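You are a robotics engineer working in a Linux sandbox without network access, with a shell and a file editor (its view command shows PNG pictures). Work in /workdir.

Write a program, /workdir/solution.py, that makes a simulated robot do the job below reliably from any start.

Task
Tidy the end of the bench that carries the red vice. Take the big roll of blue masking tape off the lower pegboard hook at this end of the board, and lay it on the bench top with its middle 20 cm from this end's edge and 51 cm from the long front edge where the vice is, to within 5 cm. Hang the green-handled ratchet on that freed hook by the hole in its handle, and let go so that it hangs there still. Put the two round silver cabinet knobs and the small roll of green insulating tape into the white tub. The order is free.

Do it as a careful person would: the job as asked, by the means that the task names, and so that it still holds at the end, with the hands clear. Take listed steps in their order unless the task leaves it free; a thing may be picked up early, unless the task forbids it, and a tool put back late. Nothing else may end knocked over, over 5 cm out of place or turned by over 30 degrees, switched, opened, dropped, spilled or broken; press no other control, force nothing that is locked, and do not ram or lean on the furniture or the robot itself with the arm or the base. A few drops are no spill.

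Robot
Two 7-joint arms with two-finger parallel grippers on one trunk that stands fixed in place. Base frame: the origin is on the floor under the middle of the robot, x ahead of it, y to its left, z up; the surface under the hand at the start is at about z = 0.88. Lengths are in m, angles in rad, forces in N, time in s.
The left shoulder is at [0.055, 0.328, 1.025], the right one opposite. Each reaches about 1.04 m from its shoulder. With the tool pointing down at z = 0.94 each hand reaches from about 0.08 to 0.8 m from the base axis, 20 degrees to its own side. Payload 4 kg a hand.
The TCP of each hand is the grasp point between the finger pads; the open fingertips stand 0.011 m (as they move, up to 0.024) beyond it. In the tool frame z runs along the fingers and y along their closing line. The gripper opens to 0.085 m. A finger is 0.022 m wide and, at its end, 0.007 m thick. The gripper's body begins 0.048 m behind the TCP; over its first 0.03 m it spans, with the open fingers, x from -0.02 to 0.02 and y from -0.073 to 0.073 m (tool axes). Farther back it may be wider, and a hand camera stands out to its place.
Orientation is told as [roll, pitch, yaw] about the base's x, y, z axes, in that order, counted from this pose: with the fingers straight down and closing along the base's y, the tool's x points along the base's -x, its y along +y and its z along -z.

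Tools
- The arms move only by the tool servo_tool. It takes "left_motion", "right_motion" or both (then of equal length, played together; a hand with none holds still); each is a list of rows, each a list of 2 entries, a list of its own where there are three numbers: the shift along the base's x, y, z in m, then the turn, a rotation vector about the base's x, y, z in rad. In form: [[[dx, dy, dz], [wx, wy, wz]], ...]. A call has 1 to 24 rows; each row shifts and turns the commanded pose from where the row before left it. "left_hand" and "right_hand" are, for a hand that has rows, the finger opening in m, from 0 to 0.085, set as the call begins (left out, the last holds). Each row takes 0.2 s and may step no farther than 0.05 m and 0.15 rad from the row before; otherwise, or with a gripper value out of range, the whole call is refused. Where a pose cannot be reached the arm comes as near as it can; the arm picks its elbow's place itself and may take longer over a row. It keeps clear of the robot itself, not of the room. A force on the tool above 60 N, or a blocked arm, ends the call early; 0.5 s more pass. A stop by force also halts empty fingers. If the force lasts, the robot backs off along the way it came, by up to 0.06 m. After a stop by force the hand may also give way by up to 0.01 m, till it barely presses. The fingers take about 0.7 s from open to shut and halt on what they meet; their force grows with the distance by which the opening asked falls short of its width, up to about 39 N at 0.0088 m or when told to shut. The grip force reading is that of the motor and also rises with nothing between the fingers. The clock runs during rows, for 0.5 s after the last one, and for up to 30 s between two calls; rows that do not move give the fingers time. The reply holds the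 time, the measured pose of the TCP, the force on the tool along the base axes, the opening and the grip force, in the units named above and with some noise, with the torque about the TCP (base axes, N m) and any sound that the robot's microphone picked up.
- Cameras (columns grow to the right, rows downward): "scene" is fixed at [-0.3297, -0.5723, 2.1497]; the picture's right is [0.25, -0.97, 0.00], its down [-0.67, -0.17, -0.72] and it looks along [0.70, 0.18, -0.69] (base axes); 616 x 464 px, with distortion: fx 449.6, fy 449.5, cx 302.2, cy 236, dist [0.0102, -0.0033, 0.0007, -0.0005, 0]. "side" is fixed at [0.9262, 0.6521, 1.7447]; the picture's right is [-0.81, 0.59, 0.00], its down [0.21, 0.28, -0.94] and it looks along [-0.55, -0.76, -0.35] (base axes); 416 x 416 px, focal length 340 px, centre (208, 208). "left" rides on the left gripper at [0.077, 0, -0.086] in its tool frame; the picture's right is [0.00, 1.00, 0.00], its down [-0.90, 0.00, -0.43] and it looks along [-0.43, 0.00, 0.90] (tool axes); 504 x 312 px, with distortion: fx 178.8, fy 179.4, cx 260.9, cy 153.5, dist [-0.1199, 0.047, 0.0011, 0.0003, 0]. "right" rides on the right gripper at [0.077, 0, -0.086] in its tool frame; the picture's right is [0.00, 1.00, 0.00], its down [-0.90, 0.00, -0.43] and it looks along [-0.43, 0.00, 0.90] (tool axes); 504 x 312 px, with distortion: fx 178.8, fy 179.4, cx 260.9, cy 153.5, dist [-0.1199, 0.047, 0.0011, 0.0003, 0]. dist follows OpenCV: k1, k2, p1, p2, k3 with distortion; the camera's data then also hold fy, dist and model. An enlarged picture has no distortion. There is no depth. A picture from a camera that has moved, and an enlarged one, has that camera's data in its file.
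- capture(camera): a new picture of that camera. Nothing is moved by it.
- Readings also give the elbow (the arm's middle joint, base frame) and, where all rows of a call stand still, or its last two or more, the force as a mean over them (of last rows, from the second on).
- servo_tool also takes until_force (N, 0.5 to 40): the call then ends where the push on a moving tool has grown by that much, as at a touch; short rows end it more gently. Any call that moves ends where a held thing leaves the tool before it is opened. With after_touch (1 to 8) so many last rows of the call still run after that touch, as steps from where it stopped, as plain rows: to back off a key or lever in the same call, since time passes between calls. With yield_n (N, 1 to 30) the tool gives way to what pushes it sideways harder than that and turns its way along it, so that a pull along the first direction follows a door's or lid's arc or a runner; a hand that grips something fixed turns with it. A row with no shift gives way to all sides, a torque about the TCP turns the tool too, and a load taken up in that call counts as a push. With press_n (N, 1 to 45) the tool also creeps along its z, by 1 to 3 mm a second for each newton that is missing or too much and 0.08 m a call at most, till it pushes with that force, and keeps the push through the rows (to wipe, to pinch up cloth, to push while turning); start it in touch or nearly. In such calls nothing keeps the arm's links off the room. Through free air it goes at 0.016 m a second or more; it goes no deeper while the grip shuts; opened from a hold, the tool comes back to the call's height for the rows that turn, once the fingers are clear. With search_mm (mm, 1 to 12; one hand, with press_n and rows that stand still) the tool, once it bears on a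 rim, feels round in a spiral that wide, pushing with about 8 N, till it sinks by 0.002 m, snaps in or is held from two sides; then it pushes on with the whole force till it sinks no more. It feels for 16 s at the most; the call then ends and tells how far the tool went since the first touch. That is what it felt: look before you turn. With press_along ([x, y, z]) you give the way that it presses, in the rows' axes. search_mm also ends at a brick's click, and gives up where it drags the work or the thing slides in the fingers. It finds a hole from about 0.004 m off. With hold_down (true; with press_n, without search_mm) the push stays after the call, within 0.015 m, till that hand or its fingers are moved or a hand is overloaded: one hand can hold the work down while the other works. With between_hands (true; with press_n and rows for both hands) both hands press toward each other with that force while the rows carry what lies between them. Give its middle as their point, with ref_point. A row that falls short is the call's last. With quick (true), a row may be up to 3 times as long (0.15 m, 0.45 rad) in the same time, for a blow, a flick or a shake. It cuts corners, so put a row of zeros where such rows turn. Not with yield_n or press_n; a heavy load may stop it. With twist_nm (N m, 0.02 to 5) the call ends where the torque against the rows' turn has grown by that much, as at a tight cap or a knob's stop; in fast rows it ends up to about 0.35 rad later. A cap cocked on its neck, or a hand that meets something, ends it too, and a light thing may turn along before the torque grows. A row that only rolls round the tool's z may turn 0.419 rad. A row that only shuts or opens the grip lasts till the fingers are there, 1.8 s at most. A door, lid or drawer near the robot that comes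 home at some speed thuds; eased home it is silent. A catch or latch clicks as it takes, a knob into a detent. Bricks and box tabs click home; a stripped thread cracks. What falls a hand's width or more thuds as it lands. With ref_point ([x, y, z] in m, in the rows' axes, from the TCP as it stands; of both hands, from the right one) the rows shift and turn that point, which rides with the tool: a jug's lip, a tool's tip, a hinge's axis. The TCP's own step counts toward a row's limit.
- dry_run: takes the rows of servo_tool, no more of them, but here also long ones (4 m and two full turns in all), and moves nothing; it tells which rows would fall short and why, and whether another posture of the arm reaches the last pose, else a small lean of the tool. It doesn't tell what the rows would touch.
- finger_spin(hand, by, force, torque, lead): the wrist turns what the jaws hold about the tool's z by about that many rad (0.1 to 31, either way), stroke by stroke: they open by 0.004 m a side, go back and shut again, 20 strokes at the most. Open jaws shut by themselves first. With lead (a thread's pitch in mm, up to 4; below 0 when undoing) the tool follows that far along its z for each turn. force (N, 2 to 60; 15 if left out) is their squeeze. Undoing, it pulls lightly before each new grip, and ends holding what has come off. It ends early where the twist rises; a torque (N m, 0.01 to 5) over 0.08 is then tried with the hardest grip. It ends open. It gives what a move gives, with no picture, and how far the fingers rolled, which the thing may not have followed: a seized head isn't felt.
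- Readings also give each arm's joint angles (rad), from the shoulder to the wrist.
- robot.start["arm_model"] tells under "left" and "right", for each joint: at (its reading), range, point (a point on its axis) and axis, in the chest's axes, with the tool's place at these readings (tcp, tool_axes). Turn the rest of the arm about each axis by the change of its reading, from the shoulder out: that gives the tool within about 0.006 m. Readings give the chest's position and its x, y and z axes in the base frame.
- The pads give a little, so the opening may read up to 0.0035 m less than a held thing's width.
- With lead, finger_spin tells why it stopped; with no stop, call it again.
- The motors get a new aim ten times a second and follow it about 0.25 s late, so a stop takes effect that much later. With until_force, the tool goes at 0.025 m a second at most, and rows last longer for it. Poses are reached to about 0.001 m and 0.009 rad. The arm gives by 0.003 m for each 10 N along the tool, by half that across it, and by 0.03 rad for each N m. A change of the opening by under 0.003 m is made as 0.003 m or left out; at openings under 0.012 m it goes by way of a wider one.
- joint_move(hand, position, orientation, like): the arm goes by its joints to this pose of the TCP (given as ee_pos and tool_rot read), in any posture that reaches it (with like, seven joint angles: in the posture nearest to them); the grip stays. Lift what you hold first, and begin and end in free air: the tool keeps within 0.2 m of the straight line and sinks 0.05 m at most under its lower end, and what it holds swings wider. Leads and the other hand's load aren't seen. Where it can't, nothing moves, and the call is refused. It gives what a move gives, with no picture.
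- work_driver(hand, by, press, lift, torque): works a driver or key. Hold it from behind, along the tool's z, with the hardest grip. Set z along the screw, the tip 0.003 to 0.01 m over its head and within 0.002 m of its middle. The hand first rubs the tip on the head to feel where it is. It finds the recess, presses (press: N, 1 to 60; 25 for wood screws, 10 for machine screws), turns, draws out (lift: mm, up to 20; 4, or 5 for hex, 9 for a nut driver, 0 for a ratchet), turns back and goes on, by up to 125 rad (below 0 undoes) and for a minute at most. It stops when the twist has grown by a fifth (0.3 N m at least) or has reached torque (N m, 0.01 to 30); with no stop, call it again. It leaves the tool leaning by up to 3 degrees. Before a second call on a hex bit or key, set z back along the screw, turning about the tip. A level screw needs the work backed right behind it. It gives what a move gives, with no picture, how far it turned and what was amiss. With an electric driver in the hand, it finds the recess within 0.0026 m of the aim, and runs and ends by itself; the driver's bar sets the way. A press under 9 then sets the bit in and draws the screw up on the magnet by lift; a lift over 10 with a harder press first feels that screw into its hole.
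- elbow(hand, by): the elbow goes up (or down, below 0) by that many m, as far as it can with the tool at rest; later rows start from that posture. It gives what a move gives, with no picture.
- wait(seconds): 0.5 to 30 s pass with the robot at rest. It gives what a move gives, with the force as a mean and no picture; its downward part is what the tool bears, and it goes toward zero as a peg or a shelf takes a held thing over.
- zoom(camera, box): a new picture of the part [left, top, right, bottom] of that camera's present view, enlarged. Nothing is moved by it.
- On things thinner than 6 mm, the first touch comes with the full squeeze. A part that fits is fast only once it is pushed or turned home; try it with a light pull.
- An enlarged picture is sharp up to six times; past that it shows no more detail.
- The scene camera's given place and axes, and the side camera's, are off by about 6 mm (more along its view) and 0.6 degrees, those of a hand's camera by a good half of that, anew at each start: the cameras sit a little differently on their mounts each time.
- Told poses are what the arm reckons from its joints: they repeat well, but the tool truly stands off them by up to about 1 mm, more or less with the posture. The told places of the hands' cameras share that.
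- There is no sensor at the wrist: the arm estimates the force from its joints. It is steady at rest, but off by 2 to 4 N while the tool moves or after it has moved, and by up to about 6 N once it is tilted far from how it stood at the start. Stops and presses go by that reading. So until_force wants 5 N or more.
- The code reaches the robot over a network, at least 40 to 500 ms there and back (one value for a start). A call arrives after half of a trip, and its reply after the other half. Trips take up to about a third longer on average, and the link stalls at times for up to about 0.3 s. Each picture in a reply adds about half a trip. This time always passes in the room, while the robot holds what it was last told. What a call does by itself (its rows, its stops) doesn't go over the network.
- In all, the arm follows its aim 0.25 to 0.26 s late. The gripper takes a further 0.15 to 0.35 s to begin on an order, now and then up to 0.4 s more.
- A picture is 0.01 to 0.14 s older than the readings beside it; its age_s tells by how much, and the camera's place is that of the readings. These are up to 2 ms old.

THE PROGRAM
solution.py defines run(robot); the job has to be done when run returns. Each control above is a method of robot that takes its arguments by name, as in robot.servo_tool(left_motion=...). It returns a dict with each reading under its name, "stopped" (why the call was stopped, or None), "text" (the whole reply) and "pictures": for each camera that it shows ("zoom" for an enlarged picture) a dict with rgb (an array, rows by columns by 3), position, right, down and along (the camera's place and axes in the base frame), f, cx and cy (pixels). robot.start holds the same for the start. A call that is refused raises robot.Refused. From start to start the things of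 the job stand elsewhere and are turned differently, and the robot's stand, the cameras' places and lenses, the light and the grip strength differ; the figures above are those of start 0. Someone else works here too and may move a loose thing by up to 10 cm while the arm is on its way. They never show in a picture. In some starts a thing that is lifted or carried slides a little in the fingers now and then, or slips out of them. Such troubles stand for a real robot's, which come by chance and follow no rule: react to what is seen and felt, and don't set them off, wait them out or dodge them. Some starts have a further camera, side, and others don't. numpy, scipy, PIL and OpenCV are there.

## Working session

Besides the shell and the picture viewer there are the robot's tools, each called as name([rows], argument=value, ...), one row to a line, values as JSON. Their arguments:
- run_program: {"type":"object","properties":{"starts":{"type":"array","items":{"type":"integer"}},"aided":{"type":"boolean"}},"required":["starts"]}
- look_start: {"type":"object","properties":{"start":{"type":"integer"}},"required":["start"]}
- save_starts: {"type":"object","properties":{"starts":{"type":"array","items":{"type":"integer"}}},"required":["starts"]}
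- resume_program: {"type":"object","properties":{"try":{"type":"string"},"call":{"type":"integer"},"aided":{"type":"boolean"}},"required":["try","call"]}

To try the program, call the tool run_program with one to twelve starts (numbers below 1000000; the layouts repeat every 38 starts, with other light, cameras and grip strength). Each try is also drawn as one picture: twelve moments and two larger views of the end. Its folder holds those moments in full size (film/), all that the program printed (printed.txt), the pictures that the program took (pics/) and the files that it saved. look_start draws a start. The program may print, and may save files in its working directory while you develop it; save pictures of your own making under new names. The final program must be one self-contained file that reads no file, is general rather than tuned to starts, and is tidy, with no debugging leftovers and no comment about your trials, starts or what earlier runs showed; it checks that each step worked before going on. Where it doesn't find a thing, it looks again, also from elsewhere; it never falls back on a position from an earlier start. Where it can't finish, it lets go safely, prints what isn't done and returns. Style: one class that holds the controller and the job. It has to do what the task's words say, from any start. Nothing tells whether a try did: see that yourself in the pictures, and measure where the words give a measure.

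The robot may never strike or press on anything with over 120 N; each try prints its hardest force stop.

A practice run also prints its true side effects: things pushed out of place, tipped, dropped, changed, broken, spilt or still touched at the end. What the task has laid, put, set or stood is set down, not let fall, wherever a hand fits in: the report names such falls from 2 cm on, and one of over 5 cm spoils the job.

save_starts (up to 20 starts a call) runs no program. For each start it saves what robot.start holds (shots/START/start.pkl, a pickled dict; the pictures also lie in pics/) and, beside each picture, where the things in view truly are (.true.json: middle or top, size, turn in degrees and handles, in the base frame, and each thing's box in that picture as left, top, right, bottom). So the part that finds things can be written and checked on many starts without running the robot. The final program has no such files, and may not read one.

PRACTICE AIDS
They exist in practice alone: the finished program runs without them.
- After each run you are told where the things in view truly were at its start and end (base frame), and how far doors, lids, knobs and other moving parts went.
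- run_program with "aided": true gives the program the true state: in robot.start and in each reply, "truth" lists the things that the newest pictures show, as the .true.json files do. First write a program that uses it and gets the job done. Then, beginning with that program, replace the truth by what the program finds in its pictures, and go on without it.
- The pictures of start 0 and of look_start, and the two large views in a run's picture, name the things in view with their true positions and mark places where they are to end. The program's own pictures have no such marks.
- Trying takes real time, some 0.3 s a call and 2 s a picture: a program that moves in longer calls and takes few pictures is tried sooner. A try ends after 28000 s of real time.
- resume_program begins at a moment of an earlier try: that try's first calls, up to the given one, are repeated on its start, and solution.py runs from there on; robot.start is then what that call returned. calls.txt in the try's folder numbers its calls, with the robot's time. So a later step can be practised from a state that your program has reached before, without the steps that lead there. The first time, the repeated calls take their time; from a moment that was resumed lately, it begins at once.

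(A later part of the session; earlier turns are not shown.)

```bash
cd /workdir; wc -l main.py; sed -n 1,420p main.py
```

```text
1225 main.py
"""Tidies the end of the workbench with the right arm and its hand camera.

Poses are 4 x 4 matrices in the base frame. A thing's own frame lies in its underside. A solid is
(shape, low corner, high corner); its shape is 'box', or the axis 'x' or 'z' of a cylinder.
"""
import itertools
from collections import Counter

import cv2
import numpy as np
from numpy.linalg import inv, norm
from scipy.optimize import least_squares
from scipy.spatial.transform import Rotation

BENCH = 0.88
UP = np.array([0.0, 0.0, 1.0])
SHOULDER = np.array([0.055, -0.328, 1.025])
UPPER_ARM, FOREARM, WRIST = 0.421, 0.314, 0.31
PALM = [('box', (-0.02, -0.068, -0.095), (0.02, 0.068, -0.055)),
        ('box', (-0.054, -0.016, -0.122), (0.098, 0.016, -0.084)),
        ('box', (0.035, -0.046, -0.165), (0.077, 0.046, -0.137)),
        ('z', (-0.045, -0.045, -0.36), (0.045, 0.045, -0.085))]
TO_BOARD = -np.pi / 2
EYE_HEIGHT = 0.39
TRIES = 9
ROUNDS = 24
COUNTS = {'tub': 1, 'ratchet': 1, 'roll': 1, 'tape': 1, 'knob': 2}

# Where the camera surveys the bench from: x, y, how far aside of that it looks, and the hand's heading.
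STATIONS = [(0.46, -0.40, 0, 0, 1.0), (0.46, -0.22, 0, 0, TO_BOARD), (0.30, -0.22, 0, 0, TO_BOARD),
            (0.30, -0.40, 0, 0, TO_BOARD), (0.30, -0.58, 0, -0.06, TO_BOARD),
            (0.44, -0.57, 0.02, -0.07, TO_BOARD), (0.56, -0.55, 0.06, -0.08, TO_BOARD),
            (0.60, -0.40, 0.06, 0, TO_BOARD), (0.61, -0.22, 0.07, 0, TO_BOARD), (0.46, -0.40, 0, 0, TO_BOARD)]
MORE_STATIONS = [(0.54, -0.30, 0.1, -0.06, 0), (0.62, -0.12, 0.15, -0.15, -0.6), (0.44, -0.12, 0, -0.1, -0.8),
                 (0.24, -0.30, 0, 0, -0.8), (0.26, -0.54, 0, -0.16, -1.2), (0.42, -0.54, 0.05, -0.2, -1.2),
                 (0.56, -0.56, 0.2, -0.12, -0.6)]

# Measured from the corner where the bench top's end edge meets its front edge.
ROLL_GOAL = np.array([0.20, -0.51, 0.0])
ROLL_AREA = np.array([0.20, -0.672, 0.71])
PRONG_AREA = np.array([0.202, -0.615, 0.767])
PRONG_SLOPE = np.radians(65.8)
FURNITURE = [
    ('box', (0.080, -0.172, 0.000), (0.200, 0.000, 0.015)),    # vice: foot, body, jaws, screw
    ('box', (0.105, -0.170, 0.000), (0.175, -0.065, 0.080)),
    ('box', (0.085, -0.068, 0.050), (0.195, 0.005, 0.140)),
    ('box', (0.060, 0.000, 0.010), (0.220, 0.140, 0.090)),
    ('box', (0.495, -0.390, 0.000), (0.645, -0.250, 0.055)),   # grinder: foot, switch, rest, post, shield
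    ('box', (0.550, -0.250, 0.010), (0.590, -0.232, 0.045)),
    ('box', (0.400, -0.240, 0.089), (0.460, -0.204, 0.106)),
    ('box', (0.422, -0.230, 0.055), (0.438, -0.212, 0.100)),
    ('box', (0.393, -0.275, 0.190), (0.467, -0.242, 0.225)),
    ('x', (0.407, -0.415, 0.030), (0.453, -0.225, 0.220)),     # its near wheel, motor, far wheel
    ('x', (0.453, -0.382, 0.063), (0.687, -0.258, 0.187)),
    ('x', (0.680, -0.440, 0.005), (0.740, -0.200, 0.245)),
    ('box', (-0.100, -0.800, 0.000), (1.000, -0.700, 1.200)),  # wall and pegboard
]

SOLIDS = {
    'tape': [('z', (-0.031, -0.031, 0), (0.031, 0.031, 0.019))],
    'roll': [('z', (-0.056, -0.056, 0), (0.056, 0.056, 0.025))],
    'knob': [('z', (-0.016, -0.016, 0), (0.016, 0.016, 0.012)),
             ('z', (-0.011, -0.011, 0.012), (0.011, 0.011, 0.025))],
    'fallen knob': [('z', (-0.016, -0.016, 0), (0.016, 0.016, 0.03))],
    'tub': [('box', (-0.069, -0.055, 0), (0.069, 0.055, 0.05))],
    'ratchet': [('box', (-0.1, -0.0145, 0), (0.004, 0.0145, 0.022)),
                ('box', (0.004, -0.007, 0.005), (0.067, 0.007, 0.017)),
                ('z', (0.0665, -0.0165, 0), (0.0995, 0.0165, 0.032))],
}
# The tub as a hand inside it meets it, and the discs (offset, radius) that a thing and the fingers take up there.
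TUB_WALLS = [('box', (-0.12, -0.11, -0.1), (-0.062, 0.11, 0.05)), ('box', (0.062, -0.11, -0.1), (0.12, 0.11, 0.05)),
             ('box', (-0.12, -0.11, -0.1), (0.12, -0.052, 0.05)), ('box', (-0.12, 0.052, -0.1), (0.12, 0.11, 0.05))]
TUB_FLOOR = 0.003
TUB_SPOTS = 0.005 * (np.arange(-8, 9)[:, None] + 1j * np.arange(-6, 7)).ravel()
FOOTPRINTS = {'tape': ((0, 0.031), (0.038, 0.011)), 'knob': ((0, 0.016), (0.0215, 0.011), (-0.0215, 0.011))}
RELEASE_HEIGHTS = (0, 0.006, 0.012)

# How things look: (cue, height, weight, outline, sizes). Cues are colours, 'edge', 'shade' (darker than the
# surroundings) and 'parallax' (unlike from view to view, as what stands on the bench is). Outlines are 'band'
# (inner and outer radius), 'bar' (two ends and half width), 'rim' (outer half sides and thickness), and for
# edges 'circle' (centre and radius), 'sides' (two ends and half width) and 'frame' (half sides).
LOOKS = {
    'tape': [('green', 0.019, 1.0, 'band', (0.020, 0.030)),
             ('green', 0.019, -0.7, 'band', (0.012, 0.0195)),
             ('green', 0.019, -0.3, 'band', (0.032, 0.036))],
    'roll': [('blue', 0.025, 1.0, 'band', (0.041, 0.056)),
             ('blue', 0.025, -0.6, 'band', (0.033, 0.041)),
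             ('blue', 0.025, -0.4, 'band', (0.056, 0.064))],
    'knob': [('grey', 0.012, 0.3, 'band', (0, 0.015)),
             ('grey', 0.006, -0.2, 'band', (0.019, 0.024)),
             ('edge', 0.025, 0.45, 'circle', (0, 0.008)),
             ('edge', 0.007, 0.45, 'circle', (0, 0.0158))],
    'fallen knob': [('parallax', 0, 0.6, 'band', (0, 0.017)),
                    ('parallax', 0, -0.5, 'band', (0.025, 0.031)),
                    ('grey', 0.025, 0.25, 'band', (0, 0.01)),
                    ('shade', 0.012, 0.25, 'band', (0, 0.016)),
                    ('shade', 0.006, -0.15, 'band', (0.019, 0.024)),
                    ('edge', 0.014, 0.4, 'circle', (0, 0.0158))],
    'tub': [('pale', 0.05, 0.7, 'rim', (0.066, 0.055, 0.008)),
            ('pale', 0.05, -0.5, 'rim', (0.076, 0.062, 0.007)),
            ('edge', 0.05, 0.4, 'frame', (0.069, 0.055)),
            ('edge', 0.05, 0.2, 'frame', (0.062, 0.052))],
    'ratchet': [('green', 0.0195, 0.25, 'bar', (-0.098, -0.083, 0.012)),
                ('green', 0.0195, 0.35, 'bar', (-0.0215, 0.0035, 0.0105)),
                ('green', 0.0195, -0.3, 'bar', (-0.0825, -0.0215, 0.02)),
                ('dark', 0.0195, 0.3, 'bar', (-0.0825, -0.0215, 0.013)),
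                ('edge', 0.011, 0.3, 'circle', (0.083, 0.0163)),
                ('edge', 0.011, 0.2, 'sides', (0.006, 0.06, 0.007))],
}
RADIUS = {'tape': 0.036, 'roll': 0.064, 'knob': 0.025, 'fallen knob': 0.032, 'tub': 0.096, 'ratchet': 0.105}
SYMMETRY = {'tub': np.pi, 'ratchet': 2 * np.pi}
CLOSE_MATCH = {'tape': 0.45, 'roll': 0.45, 'knob': 0.45, 'fallen knob': 0.25, 'tub': 0.55, 'ratchet': 0.6}
MATCH = {'tape': 0.5, 'roll': 0.5, 'knob': 0.58, 'fallen knob': 0.66, 'tub': 0.8, 'ratchet': 0.78}

# Half outlines: the prongs' upturned tips from their tops down, and the ratchet's handle from its hole.
PRONG_GAP = 0.0223
PRONG_STROKES = [[(0.0087, -0.017, 0), (0.0087, -0.0008, 0), (0.0112, 0, 0), (0.0136, -0.0008, 0),
                  (0.0136, -0.017, 0)]]
HANDLE_STROKES = [[(0, 0.01, 0.009), (0.0041, 0.01, 0.0086), (0.0077, 0.0097, 0.0076), (0.0107, 0.009, 0.0061),
                   (0.0128, 0.008, 0.0043), (0.014, 0.0065, 0.0024), (0.0145, 0.003, 0), (0.0145, -0.01, 0)]]

# Finger openings: on the way in, the least and most while holding, and on letting go.
OPENINGS = {'tape': (0.030, 0.009, 0.023, 0.026), 'roll': (0.042, 0.012, 0.026, 0.036),
            'knob': (0.041, 0.026, 0.036, 0.037), 'fallen knob': (0.050, 0.020, 0.036, 0.037),
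            'ratchet': (0.040, 0.009, 0.021, 0.038)}


def sort_of(kind):
    """A fallen knob looks different, but counts as a knob."""
    return kind.split()[-1]


def unit(vector):
    return np.asarray(vector) / norm(vector, axis=-1, keepdims=True)


def ramp(value, start, end):
    return np.clip((value - start) / (end - start), 0, 1)


def wrap(angle):
    return (angle + np.pi) % (2 * np.pi) - np.pi


def pose(position=(0, 0, 0), turn=(0, 0, 0)):
    result = np.eye(4)
    result[:3, :3], result[:3, 3] = cv2.Rodrigues(np.array(turn, float))[0], position
    return result


def tool_pose(position, heading, lean=0.0, bank=0.0):
    """The hand with its camera toward heading and its fingers leaning that way from straight down."""
    result = pose(position)
    result[:3, :3] = Rotation.from_euler('ZXY', (heading, bank, -lean)).as_matrix() * (1, -1, -1)
    return result


# The ratchet is hung with the hand leaning over its head, so that the camera sees the hole.
HANGING_HOLD = tool_pose((0.042, 0, 0.026), np.pi, np.radians(55))
HOLE = pose((-0.0875, 0, 0.011))
AIMS = ((0, 0), (-0.0025, 0), (0.0025, 0), (-0.005, 0), (0.005, 0), (0, 0.0025), (0, -0.0025))
# The hole is too deep to pass the prong's bend: it comes to rest this far down the tip, its axis at this slope.
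BEND = 0.0155
HANGING_SLOPE = np.radians(45)


def backed(tool, distance):
    return tool @ pose((0, 0, -distance))


def apply(frame, points):
    return np.asarray(points) @ np.swapaxes(frame[..., :3, :3], -1, -2) + frame[..., None, :3, 3]


def turn_between(start, end):
    return Rotation.from_matrix(end[:3, :3] @ start[:3, :3].T).as_rotvec()


def bearing(position):
    return np.arctan2(position[1] - SHOULDER[1], position[0] - SHOULDER[0])


def tool_angles(tool):
    """Heading, lean and bank; the heading is counted so that it never passes the wrist's stop."""
    heading, bank, lean = Rotation.from_matrix(tool[:3, :3] * (1, -1, -1)).as_euler('ZXY')
    ahead = bearing(backed(tool, WRIST)[:3, 3])
    return np.array([ahead + wrap(heading - ahead), -lean, bank])


def way(*stops, step=0.045):
    """Poses a servo row apart that lead through the stops."""
    poses = []
    for start, end in zip(stops, stops[1:]):
        a, b = (np.r_[stop[:3, 3], tool_angles(stop)] for stop in (start, end))
        rows = 1 + int(max(norm((b - a)[:3]) / step, abs(b - a)[3:].sum() / 0.14))
        poses += [tool_pose(p[:3], *p[3:]) for p in np.linspace(a, b, rows + 1)[1:]]
    return poses


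def skin(solids, spacing):
    """Points all over the solids' surfaces, and their middles."""
    clouds = []
    for shape, low, high in solids:
        half = np.subtract(high, low) / 2
        points = np.array(list(itertools.product(
            *(np.linspace(-1, 1, 2 + int(2 * abs(h) / spacing)) for h in half))))
        points = points[abs(points).max(1) == 1]
        if shape != 'box':
            across = np.arange(3) != 'xyz'.index(shape)
            square = points[:, across]
            points[:, across] *= (abs(square).max(1) / (norm(square, axis=1) + 1e-9))[:, None]
        clouds.append(low + half * (1 + np.vstack([points, np.zeros(3)])))
    return np.vstack(clouds)


def distance(points, solid):
    """Signed distance of each point from the solid."""
    shape, low, high = solid
    half = np.subtract(high, low, dtype=np.float32) / 2
    x, y, z = (abs(points[..., i] - (low[i] + half[i])) for i in range(3))
    if shape == 'x':
        beyond = x - half[0], np.hypot(y, z) - half[1]
    elif shape == 'z':
        beyond = np.hypot(x, y) - half[0], z - half[2]
    else:
        beyond = x - half[0], y - half[1], z - half[2]
    return np.sqrt(sum(np.maximum(b, 0) ** 2 for b in beyond)) + np.minimum(np.max(beyond, axis=0), 0)


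def fingertip(opening):
    return np.interp(opening, (0.016, 0.05, 0.085), (0.024, 0.020, 0.011))


def fingers(opening):
    """The solids of both fingers in the tool's frame."""
    tip, pad = fingertip(opening), opening / 2
    parts = [(0.011, pad, pad + 0.0075, tip - 0.006, tip),
             (0.011, pad, pad + 0.014, tip - 0.042, tip - 0.006),
             (0.020, pad, pad + 0.031, -0.06, tip - 0.043)]
    return [('box', (-x, side * inner, back), (x, side * outer, front))
            for x, inner, outer, back, front in parts for side in (-1, 1)]


def body(opening, held=None, grain=1.0):
    """Points of the hand and its load, in the tool's frame."""
    load = [apply(inv(held[1]), skin(SOLIDS[held[0]], 0.012 * grain))] if held else []
    return np.vstack([skin(fingers(opening)[:4], 0.012 * grain), skin(fingers(opening)[4:], 0.021 * grain),
                      skin(PALM, 0.032 * grain), *load])


def gaps(tools, points, obstacles):
    """The room between the points, carried to each pose, and each obstacle (pose, solid)."""
    points = points.astype(np.float32)
    return np.array([distance(apply((inv(frame) @ tools).astype(np.float32), points), solid).min(-1)
                     for frame, solid in obstacles]).T


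def crowding(room):
    return np.exp(-np.maximum(room, -0.02) / 0.004) + 2 * ramp(room, 0.0015, -0.0015)


def ways_out(tool, kind):
    """(two shifts, cost) of the ways to leave a place: along the fingers, upward, or first along the ratchet."""
    back, level = -tool[:3, 2], np.cross(tool[:3, 1], UP)
    slides = [((side * level + 0.003 * UP, side * level + 0.1 * UP), 0.4) for side in (-0.05, 0.05)]
    plain = [((0.05 * back, 0.1 * back), 0), ((0.05 * UP, 0.1 * UP), 0.05), ((0.035 * back, 0.07 * back), 0.5)]
    return plain + slides if kind == 'ratchet' else plain


def elbow_up(tool):
    """The highest place of the elbow for this pose of the tool, and that of the wrist."""
    wrist = backed(tool, WRIST)[:3, 3]
    span, along = norm(wrist - SHOULDER), unit(wrist - SHOULDER)
    cos = np.clip((UPPER_ARM ** 2 + span ** 2 - FOREARM ** 2) / (2 * UPPER_ARM * span), -1, 1)
    return SHOULDER + UPPER_ARM * (along * cos + unit(UP - along * along[2]) * np.sqrt(1 - cos ** 2)), wrist


def reachable(tool, slack=0.0):
    elbow, wrist = elbow_up(tool)
    return (0.245 - slack < norm(wrist - SHOULDER) < 0.712 + slack
            and unit(wrist - elbow) @ tool[:3, 2] > np.cos(1.93 + 6 * slack)
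            and abs(tool_angles(tool)[0] - bearing(wrist)) < 2.5 + 20 * slack)


def project(view, points):
    local = (np.asarray(points) - view['camera'][:3, 3]) @ view['camera'][:3, :3]
    return view['centre'] + view['f'] * local[..., :2] / np.maximum(local[..., 2:], 1e-3)


def sample(view, image, points, outside=0.0):
    pixels = project(view, points).astype(np.float32)
    return cv2.remap(image, pixels[..., 0], pixels[..., 1], cv2.INTER_LINEAR, borderValue=(outside,) * 4)


def cue(colour, name, cell):
    """How well each cell of a map of log colours shows the cue.

    Edges carry twice their direction; parallax gives a value and its square, for their spread between views."""
    r, g, b = np.moveaxis(colour, -1, 0)
    if name == 'green':
        return ramp(g - (r + b) / 2, 0.13, 0.28) * ramp(g - r, -0.15, 0)
    if name == 'blue':
        return ramp(b - np.maximum(r, g), 0, 0.3)
    if name == 'parallax':
        detail = b - cv2.GaussianBlur(b, (0, 0), 0.008 / cell)
        return detail + 1j * detail ** 2
    if name == 'shade':
        return ramp(cv2.GaussianBlur(g, (0, 0), 0.02 / cell) - g, 0.03, 0.25)
    if name == 'edge':
        slope = (cv2.Sobel(colour, cv2.CV_32F, 1, 0) + 1j * cv2.Sobel(colour, cv2.CV_32F, 0, 1)) / 8
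        return (slope ** 2).sum(2) / ((abs(slope) ** 2).sum(2) + 0.6 * cell)
    neutral = ramp(r - b, 0.7, 0.45) * ramp(g - r, 0.1, 0)
    return neutral * {'grey': ramp(g - r, -0.5, -0.35), 'dark': ramp(g, 4.35, 3.95),
                      'pale': ramp(g, 3.7, 4.3)}[name]


def template(outline, sizes, u, v, cell):
    """The outline's weight at the places u, v of the thing's frame."""
    def inside(depth):
        return ramp(depth, -cell / 2, cell / 2)

    def line(offset):
        return np.exp(-0.5 * (offset / max(0.0008, 0.6 * cell)) ** 2)

    a, b, c = (*sizes, 0)[:3]
    if outline == 'band':
        return inside(np.minimum(np.hypot(u, v) - a, b - np.hypot(u, v)))
    if outline == 'bar':
        return inside(np.minimum(u - a, b - u)) * inside(c - abs(v))
    if outline == 'rim':
        depth = np.minimum(a - abs(u), b - abs(v))
        return inside(np.minimum(depth, c - depth))
    if outline == 'circle':
        return line(np.hypot(u - a, v) - b) * np.exp(2j * np.arctan2(v, u - a))
    if outline == 'sides':
        return -line(abs(v) - c) * inside(np.minimum(u - a, b - u))
    return line(abs(u) - a) * inside(b - abs(v)) - line(abs(v) - b) * inside(a - abs(u))


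class BenchJob:
    """The controller and the job. A step that goes wrong raises RuntimeError and is taken up anew."""

    def __init__(self, robot):
        self.robot = robot
        self.reading = robot.start
        self.aim = self.tool()
        self.opening = self.reading['right_opening']
        self.lens = robot.start['pictures']['right']
        self.lens_pose = inv(self.aim) @ self.camera_pose(self.lens)
        self.mount = np.eye(4)      # the camera's true pose in its told one
        self.cast = np.zeros(3)     # its colour cast
        self.corner = None          # of the bench top
        self.things = []            # (kind, pose) of what lies on the bench
        self.in_tub = []            # (kind, pose in the tub's frame)
        self.held = None            # (kind, the tool's pose in the thing's frame)
        self.failed = []            # poses of the tool at which a pick or a put went wrong
        self.tub_drawn = False
        self.roll_down = False
        self.tip = None             # the frame of the prong's tip that the ratchet goes on
        self.hung = None            # the ratchet's pose on the hook

    # ---------------------------------------------------------------- motion

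    def tool(self):
        result = pose(self.reading['right_ee_pos'])
        result[:3, :3] = Rotation.from_euler('xyz', self.reading['right_tool_rot']).as_matrix() * (-1, 1, -1)
        return result

    def follow(self, poses, opening=None, touch=None):
        """Servos through the poses; tells whether a touch of that many newtons ended the way."""
        options = {} if touch is None else {'until_force': touch}
        if opening is not None:
            self.opening = options['right_hand'] = float(opening)
        for first in range(0, len(poses), 24):
            part = [self.aim] + poses[first:first + 24]
            rows = [[(b - a)[:3, 3].tolist(), turn_between(a, b).tolist()] for a, b in zip(part, part[1:])]
            self.reading = self.robot.servo_tool(right_motion=rows, **options)
            stopped = self.reading['stopped']
            short = norm((self.tool() - part[-1])[:3, 3]) > 0.012 or norm(turn_between(self.tool(), part[-1])) > 0.06
            self.aim = self.tool() if stopped or short else part[-1]
            if self.held and (self.reading['right_opening'] < 0.004 or 'left the tool' in (stopped or '')):
                kind, self.held = self.held[0], None
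                raise RuntimeError(f'the {kind} slipped from the fingers')
            if (stopped or short) and touch is None:
                raise RuntimeError(f'the arm was stopped: {stopped}' if stopped else 'the arm fell short')
            if stopped or short:
                return True
        return False

    def move(self, *stops, step=0.045, opening=None, touch=None):
        return self.follow(way(self.aim, *stops, step=step), opening, touch)

    def set_fingers(self, opening):
        self.follow([self.aim], opening)
        return self.reading['right_opening']

    def travel(self, target, opening=None):
        """Goes to the pose through free air, as low over the bench as its things allow."""
        def lifted(tool, height, slant):
            rise = max(0, height - tool[2, 3])
            steep = slant and tool[2, 2] < -0.8
            return backed(tool, -rise / tool[2, 2]) if steep else pose(rise * UP) @ tool

        def routes():
            for height, slant in itertools.product(np.arange(BENCH + 0.1, BENCH + 0.33, 0.04), (True, False)):
                first, last = lifted(self.aim, height, slant), lifted(target, height, slant)
                yield [first, last, target]
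                (x0, y0), (x1, y1) = first[:2, 3], last[:2, 3]
                for x, y in ((x0, y1), (x1, y0), (0.42, y0), (0.42, y1)):
                    middle = tool_pose((x, y, height), *(tool_angles(first) + tool_angles(last)) / 2)
                    yield [first, middle, last, target]

        points, obstacles = body(self.opening if opening is None else opening, self.held), self.obstacles()
        wanted = min(0.025, 0.9 * gaps(np.array([self.aim, target]), points, obstacles).min())
        best = (np.inf, None)
        for stops in routes():
            poses = way(self.aim, *stops, step=0.02)
            flaw = 0.005 * sum(not reachable(p, 0.01) for p in poses)
            if flaw < best[0]:
                flaw += max(0, wanted - gaps(np.array(poses), points, obstacles).min())
```

```bash
cd /workdir; sed -n 420,830p main.py
```

```text
                flaw += max(0, wanted - gaps(np.array(poses), points, obstacles).min())
                best = min(best, (flaw, stops), key=lambda route: route[0])
            if flaw == 0:
                break
        self.move(*best[1], opening=opening)
        sag = elbow_up(self.aim)[0][2] - self.reading['right_elbow'][2]
        if sag > 0.05:
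            self.reading = self.robot.elbow(hand='right', by=float(sag))

    def unwind(self):
        """Brings the arm into its elbow-up posture, high over the middle of the work."""
        home = tool_pose((0.42, -0.38, BENCH + 0.28), TO_BOARD)
        if self.corner is not None:
            self.travel(home)
        ahead = float(bearing(home[:3, 3]))
        self.reading = self.robot.joint_move(
            hand='right', position=home[:3, 3].tolist(),
            orientation=Rotation.from_matrix(home[:3, :3] * (-1, 1, -1)).as_euler('xyz').tolist(),
            like=[ahead, 0.2, 0, 1.4, 0, 1.6, TO_BOARD - ahead])
        self.aim = self.tool()

    # ---------------------------------------------------------------- sight

    @staticmethod
    def camera_pose(picture):
        result = np.eye(4)
        result[:3] = np.column_stack([picture[key] for key in ('right', 'down', 'along', 'position')])
        return result

    def look(self, target, zoom):
        """An enlarged picture of the hand's camera around the target."""
        lens = self.lens
        local = apply(inv(self.tool() @ self.lens_pose @ self.mount), [target])
        matrix = np.array([[lens['f'], 0, lens['cx']], [0, lens['fy'], lens['cy']], [0, 0, 1.0]])
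        pixel = cv2.projectPoints(local, np.zeros(3), np.zeros(3), matrix, np.array(lens['dist'], float))[0]
        size = np.array(lens['rgb'].shape[1::-1])
        half = size // (2 * zoom)
        middle = np.clip(pixel.ravel(), half, size - half).astype(int)
        box = np.r_[middle - half, middle + half].astype(int).tolist()
        picture = self.robot.zoom(camera='right', box=box)['pictures']['zoom']
        cover = [(self.tool(), solid) for solid in fingers(self.reading['right_opening'])]
        if self.held:
            cover += [(self.tool() @ inv(self.held[1]), solid) for solid in SOLIDS[self.held[0]]]
        return self.view_of(picture, cover)

    def view_of(self, picture, cover):
        told = self.camera_pose(picture)
        return {'rgb': picture['rgb'], 'f': picture['f'], 'centre': np.array([picture['cx'], picture['cy']]),
                'told': told, 'camera': told @ self.mount, 'cover': cover}

    def colours(self, view, blur=0.7):
        smooth = cv2.GaussianBlur(view['rgb'].astype(np.float32), (0, 0), blur)
        return (np.log(smooth + 6) - self.cast).astype(np.float32)

    def uncovered(self, view):
        """One where neither the hand, its load nor the furniture stands in the picture."""
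        mask = np.ones(view['rgb'].shape[:2], np.float32)
        for frame, solid in view['cover'] + [(pose(self.corner), solid) for solid in FURNITURE[:-1]]:
            points = apply(frame, skin([solid], 0.03))
            points = points[apply(inv(view['camera']), points)[:, 2] > 0.02]
            if len(points) > 2:
                cv2.fillConvexPoly(mask, cv2.convexHull(project(view, points).astype(np.int32)), 0)
        return cv2.erode(mask, np.ones((7, 7)))

    def match(self, views, kind, frame, span, cell, angles=(0.0,), count=1):
        """The best (score, pose) pairs of a thing lying in the frame's xy plane, within span of its origin."""
        margin = int(np.ceil(RADIUS[kind] / cell))
        nx, ny = (int(np.ceil(s / cell)) + margin for s in np.broadcast_to(span, 2))
        x, y = np.meshgrid(np.arange(-nx, nx + 1) * cell, np.arange(-ny, ny + 1) * cell)
        maps = {layer[:2]: [0, 0] for layer in LOOKS[kind]}
        for view in views:
            pixel = norm(view['camera'][:3, 3] - frame[:3, 3]) / view['f']
            colours, mask = self.colours(view, max(0.7, 0.35 * cell / pixel)), self.uncovered(view)
            for (name, height), sums in maps.items():
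                points = apply(frame, np.dstack([x, y, np.full_like(x, height)]))
                facing = (unit(points - view['camera'][:3, 3]) @ frame[:3, 2]) ** 12
                weight = facing * cv2.erode(sample(view, mask, points), np.ones((3, 3)))
                sums[0] += weight * cue(sample(view, colours, points), name, cell)
                sums[1] += weight

        def correlate(image, kernel):
            full = cv2.filter2D(image.astype(np.float32), -1, kernel.astype(np.float32))
            return full[margin:-margin, margin:-margin]

        near = np.s_[ny - margin:ny + margin + 1, nx - margin:nx + margin + 1]
        scores = []
        for angle in angles:
            spun = (x[near] + 1j * y[near]) * np.exp(-1j * angle)
            scores.append(0)
            for name, height, share, outline, sizes in LOOKS[kind]:
                total, weight = maps[name, height]
                mean, kernel = total / (weight + 1e-4), template(outline, sizes, spun.real, spun.imag, cell)
                if name == 'edge':
                    kernel = kernel * np.exp(2j * angle)
                elif name == 'parallax':
                    mean = ramp(np.sqrt(abs(mean.imag - mean.real ** 2)), 0.04, 0.12)
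                fit = correlate(mean.real, kernel.real) + (name == 'edge' and correlate(mean.imag, kernel.imag))
                seen = correlate(weight / (weight + 1e-4), abs(kernel))
                scores[-1] += share * fit / np.maximum(seen, 0.6 * abs(kernel).sum())
        best, which = np.max(scores, axis=0), np.argmax(scores, axis=0)
        x, y = x[margin:-margin, margin:-margin], y[margin:-margin, margin:-margin]
        found = []
        for _ in range(count):
            at = np.unravel_index(best.argmax(), best.shape)
            found.append((best[at], frame @ pose((x[at], y[at], 0), angles[which[at]] * UP)))
            best[np.hypot(x - x[at], y - y[at]) < 0.028] = -1
        return found

    def refine(self, views, kind, guess, span=0.012):
        """The score and the exact pose of a thing that lies about at the guess."""
        if kind not in SYMMETRY:
            return self.match(views, kind, guess, span, 0.001)[0]
        guess = self.match(views, kind, guess, span, 0.002, np.arange(-3, 4) * 0.04)[0][1]
        return self.match(views, kind, guess, 0.002, 0.001, np.arange(-2, 3) * 0.012)[0]

    @staticmethod
    def trace(views, frame, strokes, span):
        """Shifts the frame until its strokes, and their mirror images, lie on edges.

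        The span is across, upward and in depth as seen. Gives the edges' strength and the shifted frame."""
        lines = [np.linspace(a, b, 2 + int(norm(np.subtract(b, a)) / 0.0008)) * (side, 1, 1)
                 for stroke in strokes for a, b in zip(stroke, stroke[1:]) for side in (-1, 1)]
        starts, ends = np.vstack([line[:-1] for line in lines]), np.vstack([line[1:] for line in lines])
        ray = unit(frame[:3, 3] - np.mean([view['camera'][:3, 3] for view in views], axis=0))
        basis = np.array([frame[:3, 0], unit(np.cross(ray, frame[:3, 0])), 2.5 * ray])
        span = np.divide(span, (1, 1, 2.5))
        for step, blur in ((0.0007, 2.0), (0.00025, 1.2), (0.0001, 1.0)):
            shifts = np.array(list(itertools.product(*(np.arange(-s, s + step / 2, step) for s in span)))) @ basis
            strength = 0
            for view in views:
                smooth = cv2.GaussianBlur(view['rgb'].astype(np.float32), (0, 0), blur)
                along = unit(project(view, apply(frame, ends)) - project(view, apply(frame, starts)))
                points = apply(frame, (starts + ends) / 2) + shifts[:, None]
                across = sum(weight[:, None] * sample(view, cv2.Sobel(smooth, cv2.CV_32F, *order) / 8, points)
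                             for weight, order in ((along[:, 1], (1, 0)), (-along[:, 0], (0, 1))))
                strength = strength + np.log1p(np.minimum(norm(across, axis=-1), 30) / 2).mean(1) / len(views)
            frame, span = pose(shifts[strength.argmax()]) @ frame, (1.5 * step, 1.5 * step, 2.5 * step)
        return strength.max(), frame

    def station(self, eye, target, heading=TO_BOARD):
        """The tool's pose that shows the target from eye, in the part of the picture that is free of the hand."""
        along = pose(turn=-heading * UP)[:3, :3] @ unit(np.subtract(target, eye))
        lean, bank = np.arcsin(along[0]) + 0.14, np.arctan2(along[1], -along[2])
        return tool_pose(eye, heading, lean, bank) @ pose(-self.lens_pose[:3, 3])

    def calibrate(self, views):
        """Finds how the camera sits on its mount, and its colour cast, from the wood of the bench top."""
        def on_bench(view, pixels, mount):
            camera = view['told'] @ mount
            rays = np.c_[(pixels - view['centre']) / view['f'], np.ones(len(pixels))] @ camera[:3, :3].T
            return camera[:2, 3] + rays[:, :2] * (BENCH - camera[2, 3]) / rays[:, 2:]

        def mismatch(error):
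            mount = pose(error[:3], error[3:])
            return np.concatenate([(on_bench(a, p, mount) - on_bench(b, q, mount)).ravel()
                                   for a, p, b, q in pairs])

        sift, matcher = cv2.SIFT_create(600, contrastThreshold=0.008), cv2.BFMatcher(crossCheck=True)
        features, pairs = [], []
        for view in views:
            keys, codes = sift.detectAndCompute(cv2.GaussianBlur(view['rgb'][..., 0], (0, 0), 0.8), None)
            if len(keys) > 5:
                features.append((view, np.array([key.pt for key in keys]), codes))
        for (a, p, a_codes), (b, q, b_codes) in itertools.combinations(features, 2):
            i, j = np.array([(m.queryIdx, m.trainIdx) for m in matcher.match(a_codes, b_codes)]).T
            near = norm(on_bench(a, p[i], self.mount) - on_bench(b, q[j], self.mount), axis=1) < 0.025
            if near.sum() > 5:
                pairs.append((a, p[i[near]], b, q[j[near]]))
        if len(pairs) < len(views):
            raise RuntimeError('the bench top is not seen well enough')
        error = np.zeros(6)
        for scale in (0.004, 0.0015, 0.0007):
            error = least_squares(mismatch, error, loss='cauchy', f_scale=scale, x_scale=0.003).x
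        self.mount = pose(error[:3], error[3:])
        for view in views:
            view['camera'] = view['told'] @ self.mount
        pixels = np.log(np.vstack([view['rgb'][::4, ::4].reshape(-1, 3) for view in views]) + 6.0)
        warmth = pixels[:, 0] - pixels[:, 2]
        wood = pixels[(warmth > np.median(warmth)) & (pixels[:, 0] > np.median(pixels[:, 0]))]
        self.cast = np.median(wood - wood[:, :1], axis=0) - (0, -0.36, -0.82)

    def find_corner(self, views):
        """The bench top's corner, from the lines where its wood ends."""
        x, y = np.meshgrid(np.arange(0, 0.9, 0.002), np.arange(-0.65, 0.05, 0.002))
        points = np.dstack([x, y, np.full_like(x, BENCH)])
        maps = np.array([sample(view, self.colours(view), points, np.nan) for view in views])
        seen = np.isfinite(maps).sum(0)
        mean = np.nansum(maps, axis=0) / np.maximum(seen, 1)

        def edge(woodiness, seen):
            profile = np.percentile(woodiness, 75, axis=0)
            profile = np.maximum(profile, profile.max() - 1)
            covered = seen.mean(0) > 0.5
            rise = np.convolve((profile[3:] - profile[:-3]) * (covered[3:] & covered[:-3]), (1, 1, 1), 'same')
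            if rise.max() < 0.3:
                raise RuntimeError("the bench's edges are not found")
            return rise.argmax()

        end = edge((mean @ (2, 0, -1))[25:240, :230], seen[25:240, :230, 0] > 0)
        beside_vice = np.s_[:150:-1, end + 105:]
        front = edge((mean @ (1, 0, -1))[beside_vice].T, seen[beside_vice][..., 0].T > 0)
        return np.array([x[0, end] + 0.003, y[-1 - front, 0] - 0.003, BENCH])

    def find_things(self, views, kinds):
        """Notes what lies on the bench. A thing known to be put away has to be seen there more surely."""
        middle, span = pose(self.corner + (0.342, -0.35, 0)), (0.33, 0.34)
        turn = sum(np.arctan2(tub[1, 0], tub[0, 0]) for tub in self.places('tub'))
        self.things = []
        for kind in kinds:
            sort = sort_of(kind)
            angles = turn + np.arange(0, SYMMETRY.get(kind, 0.01), 0.1) - np.pi / 2
            cell, count = (0.002, 10) if sort == 'knob' else (0.004, 2)
            rough = self.match(views, kind, middle, span, cell, angles, count)
            fits = [self.refine(views, kind, place, 0.006) for _, place in rough
                    if not any(self.overlap(kind, place, *thing) for thing in self.things)]
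            for score, place in sorted(fits, key=lambda fit: -fit[0]):
                if any(self.overlap(kind, place, *thing) for thing in self.things):
                    continue
                if score > MATCH[kind] + 0.1 and not self.missing(sort):
                    self.forget(sort)
                if score > MATCH[kind] and self.missing(sort):
                    self.things.append((kind, place))

    def forget(self, kind):
        """Gives up the belief that one thing of this kind is put away."""
        if kind == 'ratchet':
            self.hung = None
        elif self.stowed(kind):
            del self.in_tub[[other for other, _ in self.in_tub].index(kind)]

    def search_tub(self):
        """Notes where the tub stands and what it holds, looking from further places while something is missing."""
        tub, views = self.the('tub'), []
        for x, y in ((0, 0), (-0.08, 0.1), (0.04, 0.13), (-0.12, -0.06)):
            stations = [self.station(tub[:3, 3] + (x - back, y, EYE_HEIGHT), tub[:3, 3], heading)
                        for back in np.arange(0, 0.4, 0.03) for heading in (TO_BOARD, -0.8, 0)]
            self.travel(next(filter(reachable, stations), stations[-1]))
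            views.append(self.look(tub[:3, 3], 3))
            score, seen = self.refine(views, 'tub', tub)
            if score < MATCH['tub']:
                raise RuntimeError('the tub is not where it was seen before')
            tub[:], self.in_tub = seen, []
            for kind, span in (('tape', (0.034, 0.024)), ('knob', (0.048, 0.038)), ('fallen knob', (0.048, 0.038))):
                for score, place in self.match(views, kind, tub @ pose(TUB_FLOOR * UP), span, 0.001, count=4):
                    spot = inv(tub) @ place
                    new = not any(self.overlap(kind, spot, *thing) for thing in self.in_tub)
                    if new and score > MATCH[kind] and self.missing(sort_of(kind)):
                        self.in_tub.append((sort_of(kind), spot))
            if not any(map(self.missing, FOOTPRINTS)):
                return

    @staticmethod
    def overlap(kind, place, other, other_place):
        """Whether a find is only a part of another thing, or of what the tub holds."""
        local = apply(inv(other_place) @ place, [(0, 0, 0.008)])
        if other == 'tub':
            return (abs(local[0, :2]) < (0.075, 0.061)).all()
        return min(distance(local, solid)[0] for solid in SOLIDS[other]) < 0.008

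    def look_around(self, stations):
        """Pictures of the bench from those of the stations where the hand and its load have room."""
        views = []
        for x, y, dx, dy, heading in stations:
            target = (x + dx, y + dy, BENCH)
            tool = self.station((x, y, BENCH + EYE_HEIGHT), target, heading)
            if self.corner is None:
                self.move(tool)
            elif gaps(tool[None], body(self.opening, self.held), self.obstacles()).min() > 0.015:
                self.travel(tool)
            else:
                continue
            views.append(self.look(target, 2))
        return views

    def survey(self):
        """Looks over this end of the bench, and again from elsewhere if something is missing."""
        views = []
        for stations, kinds in ((STATIONS, COUNTS), (MORE_STATIONS, [*COUNTS, 'fallen knob'])):
            views += self.look_around(stations)
            if self.corner is None:
                self.calibrate(views)
                self.corner = self.find_corner(views)
            self.find_things(views, kinds)
            if self.places('tub') and any(map(self.missing, FOOTPRINTS)):
                self.search_tub()
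            if not any(self.missing(kind) for kind in COUNTS if kind != 'roll' or self.roll_down):
                return

    # ---------------------------------------------------------------- planning

    def places(self, kind):
        return [place for other, place in self.things if sort_of(other) == kind]

    def stowed(self, kind):
        return [other for other, _ in self.in_tub].count(kind)

    def holding(self, kind):
        return self.held is not None and self.held[0] == kind

    def missing(self, kind):
        put_away = self.hung is not None if kind == 'ratchet' else self.stowed(kind)
        return len(self.places(kind)) + self.holding(kind) + put_away < COUNTS[kind]

    def the(self, kind):
        if not self.places(kind):
            raise RuntimeError(f'the {kind} is not found')
        return self.places(kind)[0]

    def obstacles(self, but=None, inside=False):
        """(pose, solid) of the furniture and of all known things, but for the one at this pose.

        The tub is one block, unless the hand is to go inside it."""
        things = self.things + ([] if self.hung is None else [('ratchet', self.hung)])
        things += [(kind, self.the('tub') @ spot) for kind, spot in self.in_tub if inside]
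        solids = SOLIDS | {'tub': TUB_WALLS} if inside else SOLIDS
        return ([(pose(self.corner), solid) for solid in FURNITURE]
                + [(place, solid) for kind, place in things if place is not but for solid in solids[kind]])

    @staticmethod
    def holds(kind):
        """The ways to hold a thing, as poses of the tool in its frame."""
        leans, width, grips = {
            'tape': ((0, 0.2, -0.2, 0.35, -0.35, 0.6, -0.6), 0.017, [(0, 0.022, 0.005, 0), (0, -0.022, 0.005, 0)]),
            'roll': ((0.3, 0), 0.018, [(0, 0.047, 0.005, 0), (0, -0.047, 0.005, 0)]),
            'knob': ((0, 0.2, -0.2, 0.4, -0.4), 0.032, [(0, 0, 0.0025, 0)]),
            'ratchet': ((0, 0.3, -0.3, 0.55, 0.8), 0.016, [(0.0275, 0, 0.0035, 0), (0.0275, 0, 0.0035, np.pi)]),
        }[kind]
        return [pose((x, y, max(z, 0.015 * abs(lean) * (kind == 'tape'))), heading * UP)
                @ backed(tool_pose((0.01 * np.sin(lean), 0, 0.011 * abs(np.sin(lean))), 0, lean), fingertip(width))
                for lean in leans for x, y, z, heading in grips]

    @staticmethod
    def turned(place, count=24):
        return [place @ pose(turn=angle * UP) for angle in np.arange(count) * 2 * np.pi / count]

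    def rank(self, options, hold, opening, load, obstacles, keep=12):
        """(cost, place, way out) for the best of the options (place, cost) that the hand and its load have room at.

        Ever fewer of them are checked ever more finely."""
        places, costs = zip(*options)
        hand = opening, (load, hold) if load else None
        tools = np.array(places) @ hold
        near = [(frame, solid) for frame, solid in obstacles
                if distance(apply(inv(frame), tools[:, :3, 3]), solid).min() < 0.3]
        twist = wrap(np.arctan2(tools[:, 1, 0], tools[:, 0, 0]) - bearing(tools[:, :3, 3].T)) + 0.8
        costs = costs + 0.02 * twist ** 2 + 0.6 * (1 + tools[:, 2, 2])
        for failed in self.failed:
            costs += 2 * (norm((tools - failed)[:, :3, 3], axis=1) < 0.015) * (tools[:, :3, 0] @ failed[:3, 0] > 0.9)
        order = np.argsort(costs + crowding(gaps(tools, body(*hand), near)).sum(1))
        ways = ((0, i, out, extra) for i in order if reachable(tools[i])
                for out, extra in ways_out(tools[i], load) if reachable(pose(out[1]) @ tools[i], 0.008))
        plans = list(itertools.islice(ways, 320))
        for grain, steps in ((1, 4), (0.35, 10)):
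            points, checked = body(*hand, grain), []
            for _, i, out, extra in plans:
                shifts = *np.linspace(0, out[0], steps), *np.linspace(*out, steps)[1:]
                room = gaps(np.array([pose(shift) for shift in shifts]) @ tools[i], points, near).min(0)
                if room.min() > -0.005:
                    checked.append((costs[i] + extra + crowding(room).sum(), i, out, extra))
            plans = sorted(checked, key=lambda plan: plan[0])[:keep]
        return [(cost, places[i], out) for cost, i, out, _ in plans]

    def overhang(self, tub):
        """How closely the furniture hangs over each spot of the tub."""
        columns = [[(spot.real, spot.imag, z) for z in np.arange(0.05, 0.25, 0.01)] for spot in TUB_SPOTS]
        room = np.min([distance(apply(tub, columns) - self.corner, solid).min(1) for solid in FURNITURE], axis=0)
        return np.minimum(3, np.exp((0.015 - room) / 0.012))

    def open_side(self):
        """Where the tub stands under the furniture: a frame inside it that faces the wall to draw it out by."""
        if self.tub_drawn or not self.places('tub') or len(self.in_tub) == 3:
            return None
        tub = self.the('tub')
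        best = (self.overhang(tub).mean() - 0.4, None)
        for side, inset in zip(self.turned(tub, 4), (0.037, 0.027) * 2):
            drawn = pose(0.04 * side[:3, 0]) @ tub
            room = gaps(drawn[None], skin(SOLIDS['tub'], 0.008), self.obstacles(tub)).min()
            option = (self.overhang(drawn).mean() + 0.2 * crowding(room), side @ pose((inset, 0, 0.015)))
            best = min(best, option, key=lambda choice: choice[0])
        return best[1]

    def tub_places(self, kind):
        """(pose, cost) of good spots in the tub; the cost tells how badly what is still to come then fits in."""
        def costs_of(thing, filled):
            offsets, radii = np.transpose(FOOTPRINTS[thing])
            discs = TUB_SPOTS[:, None, None] + np.exp(1j * np.arange(12) * np.pi / 6)[:, None] * offsets
            rooms = [0.062 - abs(discs.real), 0.052 - abs(discs.imag)]
            rooms += [abs(discs - spot) - FOOTPRINTS[other][0][1] for other, spot in filled]
            return overhung + sum(crowding((room - radii).min(-1)) for room in rooms).min(1)

        def choices(things, filled, count):
            """(own cost, cost of the things after it, spot) for the first thing."""
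            costs = costs_of(things[0], filled)
            for i in np.argsort(costs)[:count]:
                later = choices(things[1:], filled + [(things[0], TUB_SPOTS[i])], 16) if things[1:] else []
                yield costs[i], min((own + rest for own, rest, _ in later), default=0), TUB_SPOTS[i]

        tub = self.the('tub')
        overhung = self.overhang(tub)
        coming = Counter({thing: COUNTS[thing] - self.stowed(thing) for thing in FOOTPRINTS}) - Counter([kind])
        filled = [(other, complex(*spot[:2, 3])) for other, spot in self.in_tub]
        best = sorted(choices([kind, *coming.elements()], filled, 120), key=lambda choice: sum(choice[:2]))[:30]
        return [(tub @ pose((spot.real, spot.imag, TUB_FLOOR + height)), later + 30 * height)
                for _, later, spot in best for height in RELEASE_HEIGHTS]

    def bench_places(self, angles):
        """Poses all over the part of the bench that lies between the vice and the pegboard."""
        return [pose(self.corner + (x, y, 0), angle * UP) for x in np.arange(0.06, 0.46, 0.035)
                for y in np.arange(-0.58, -0.22, 0.035) for angle in angles]

    def destinations(self, kind):
```

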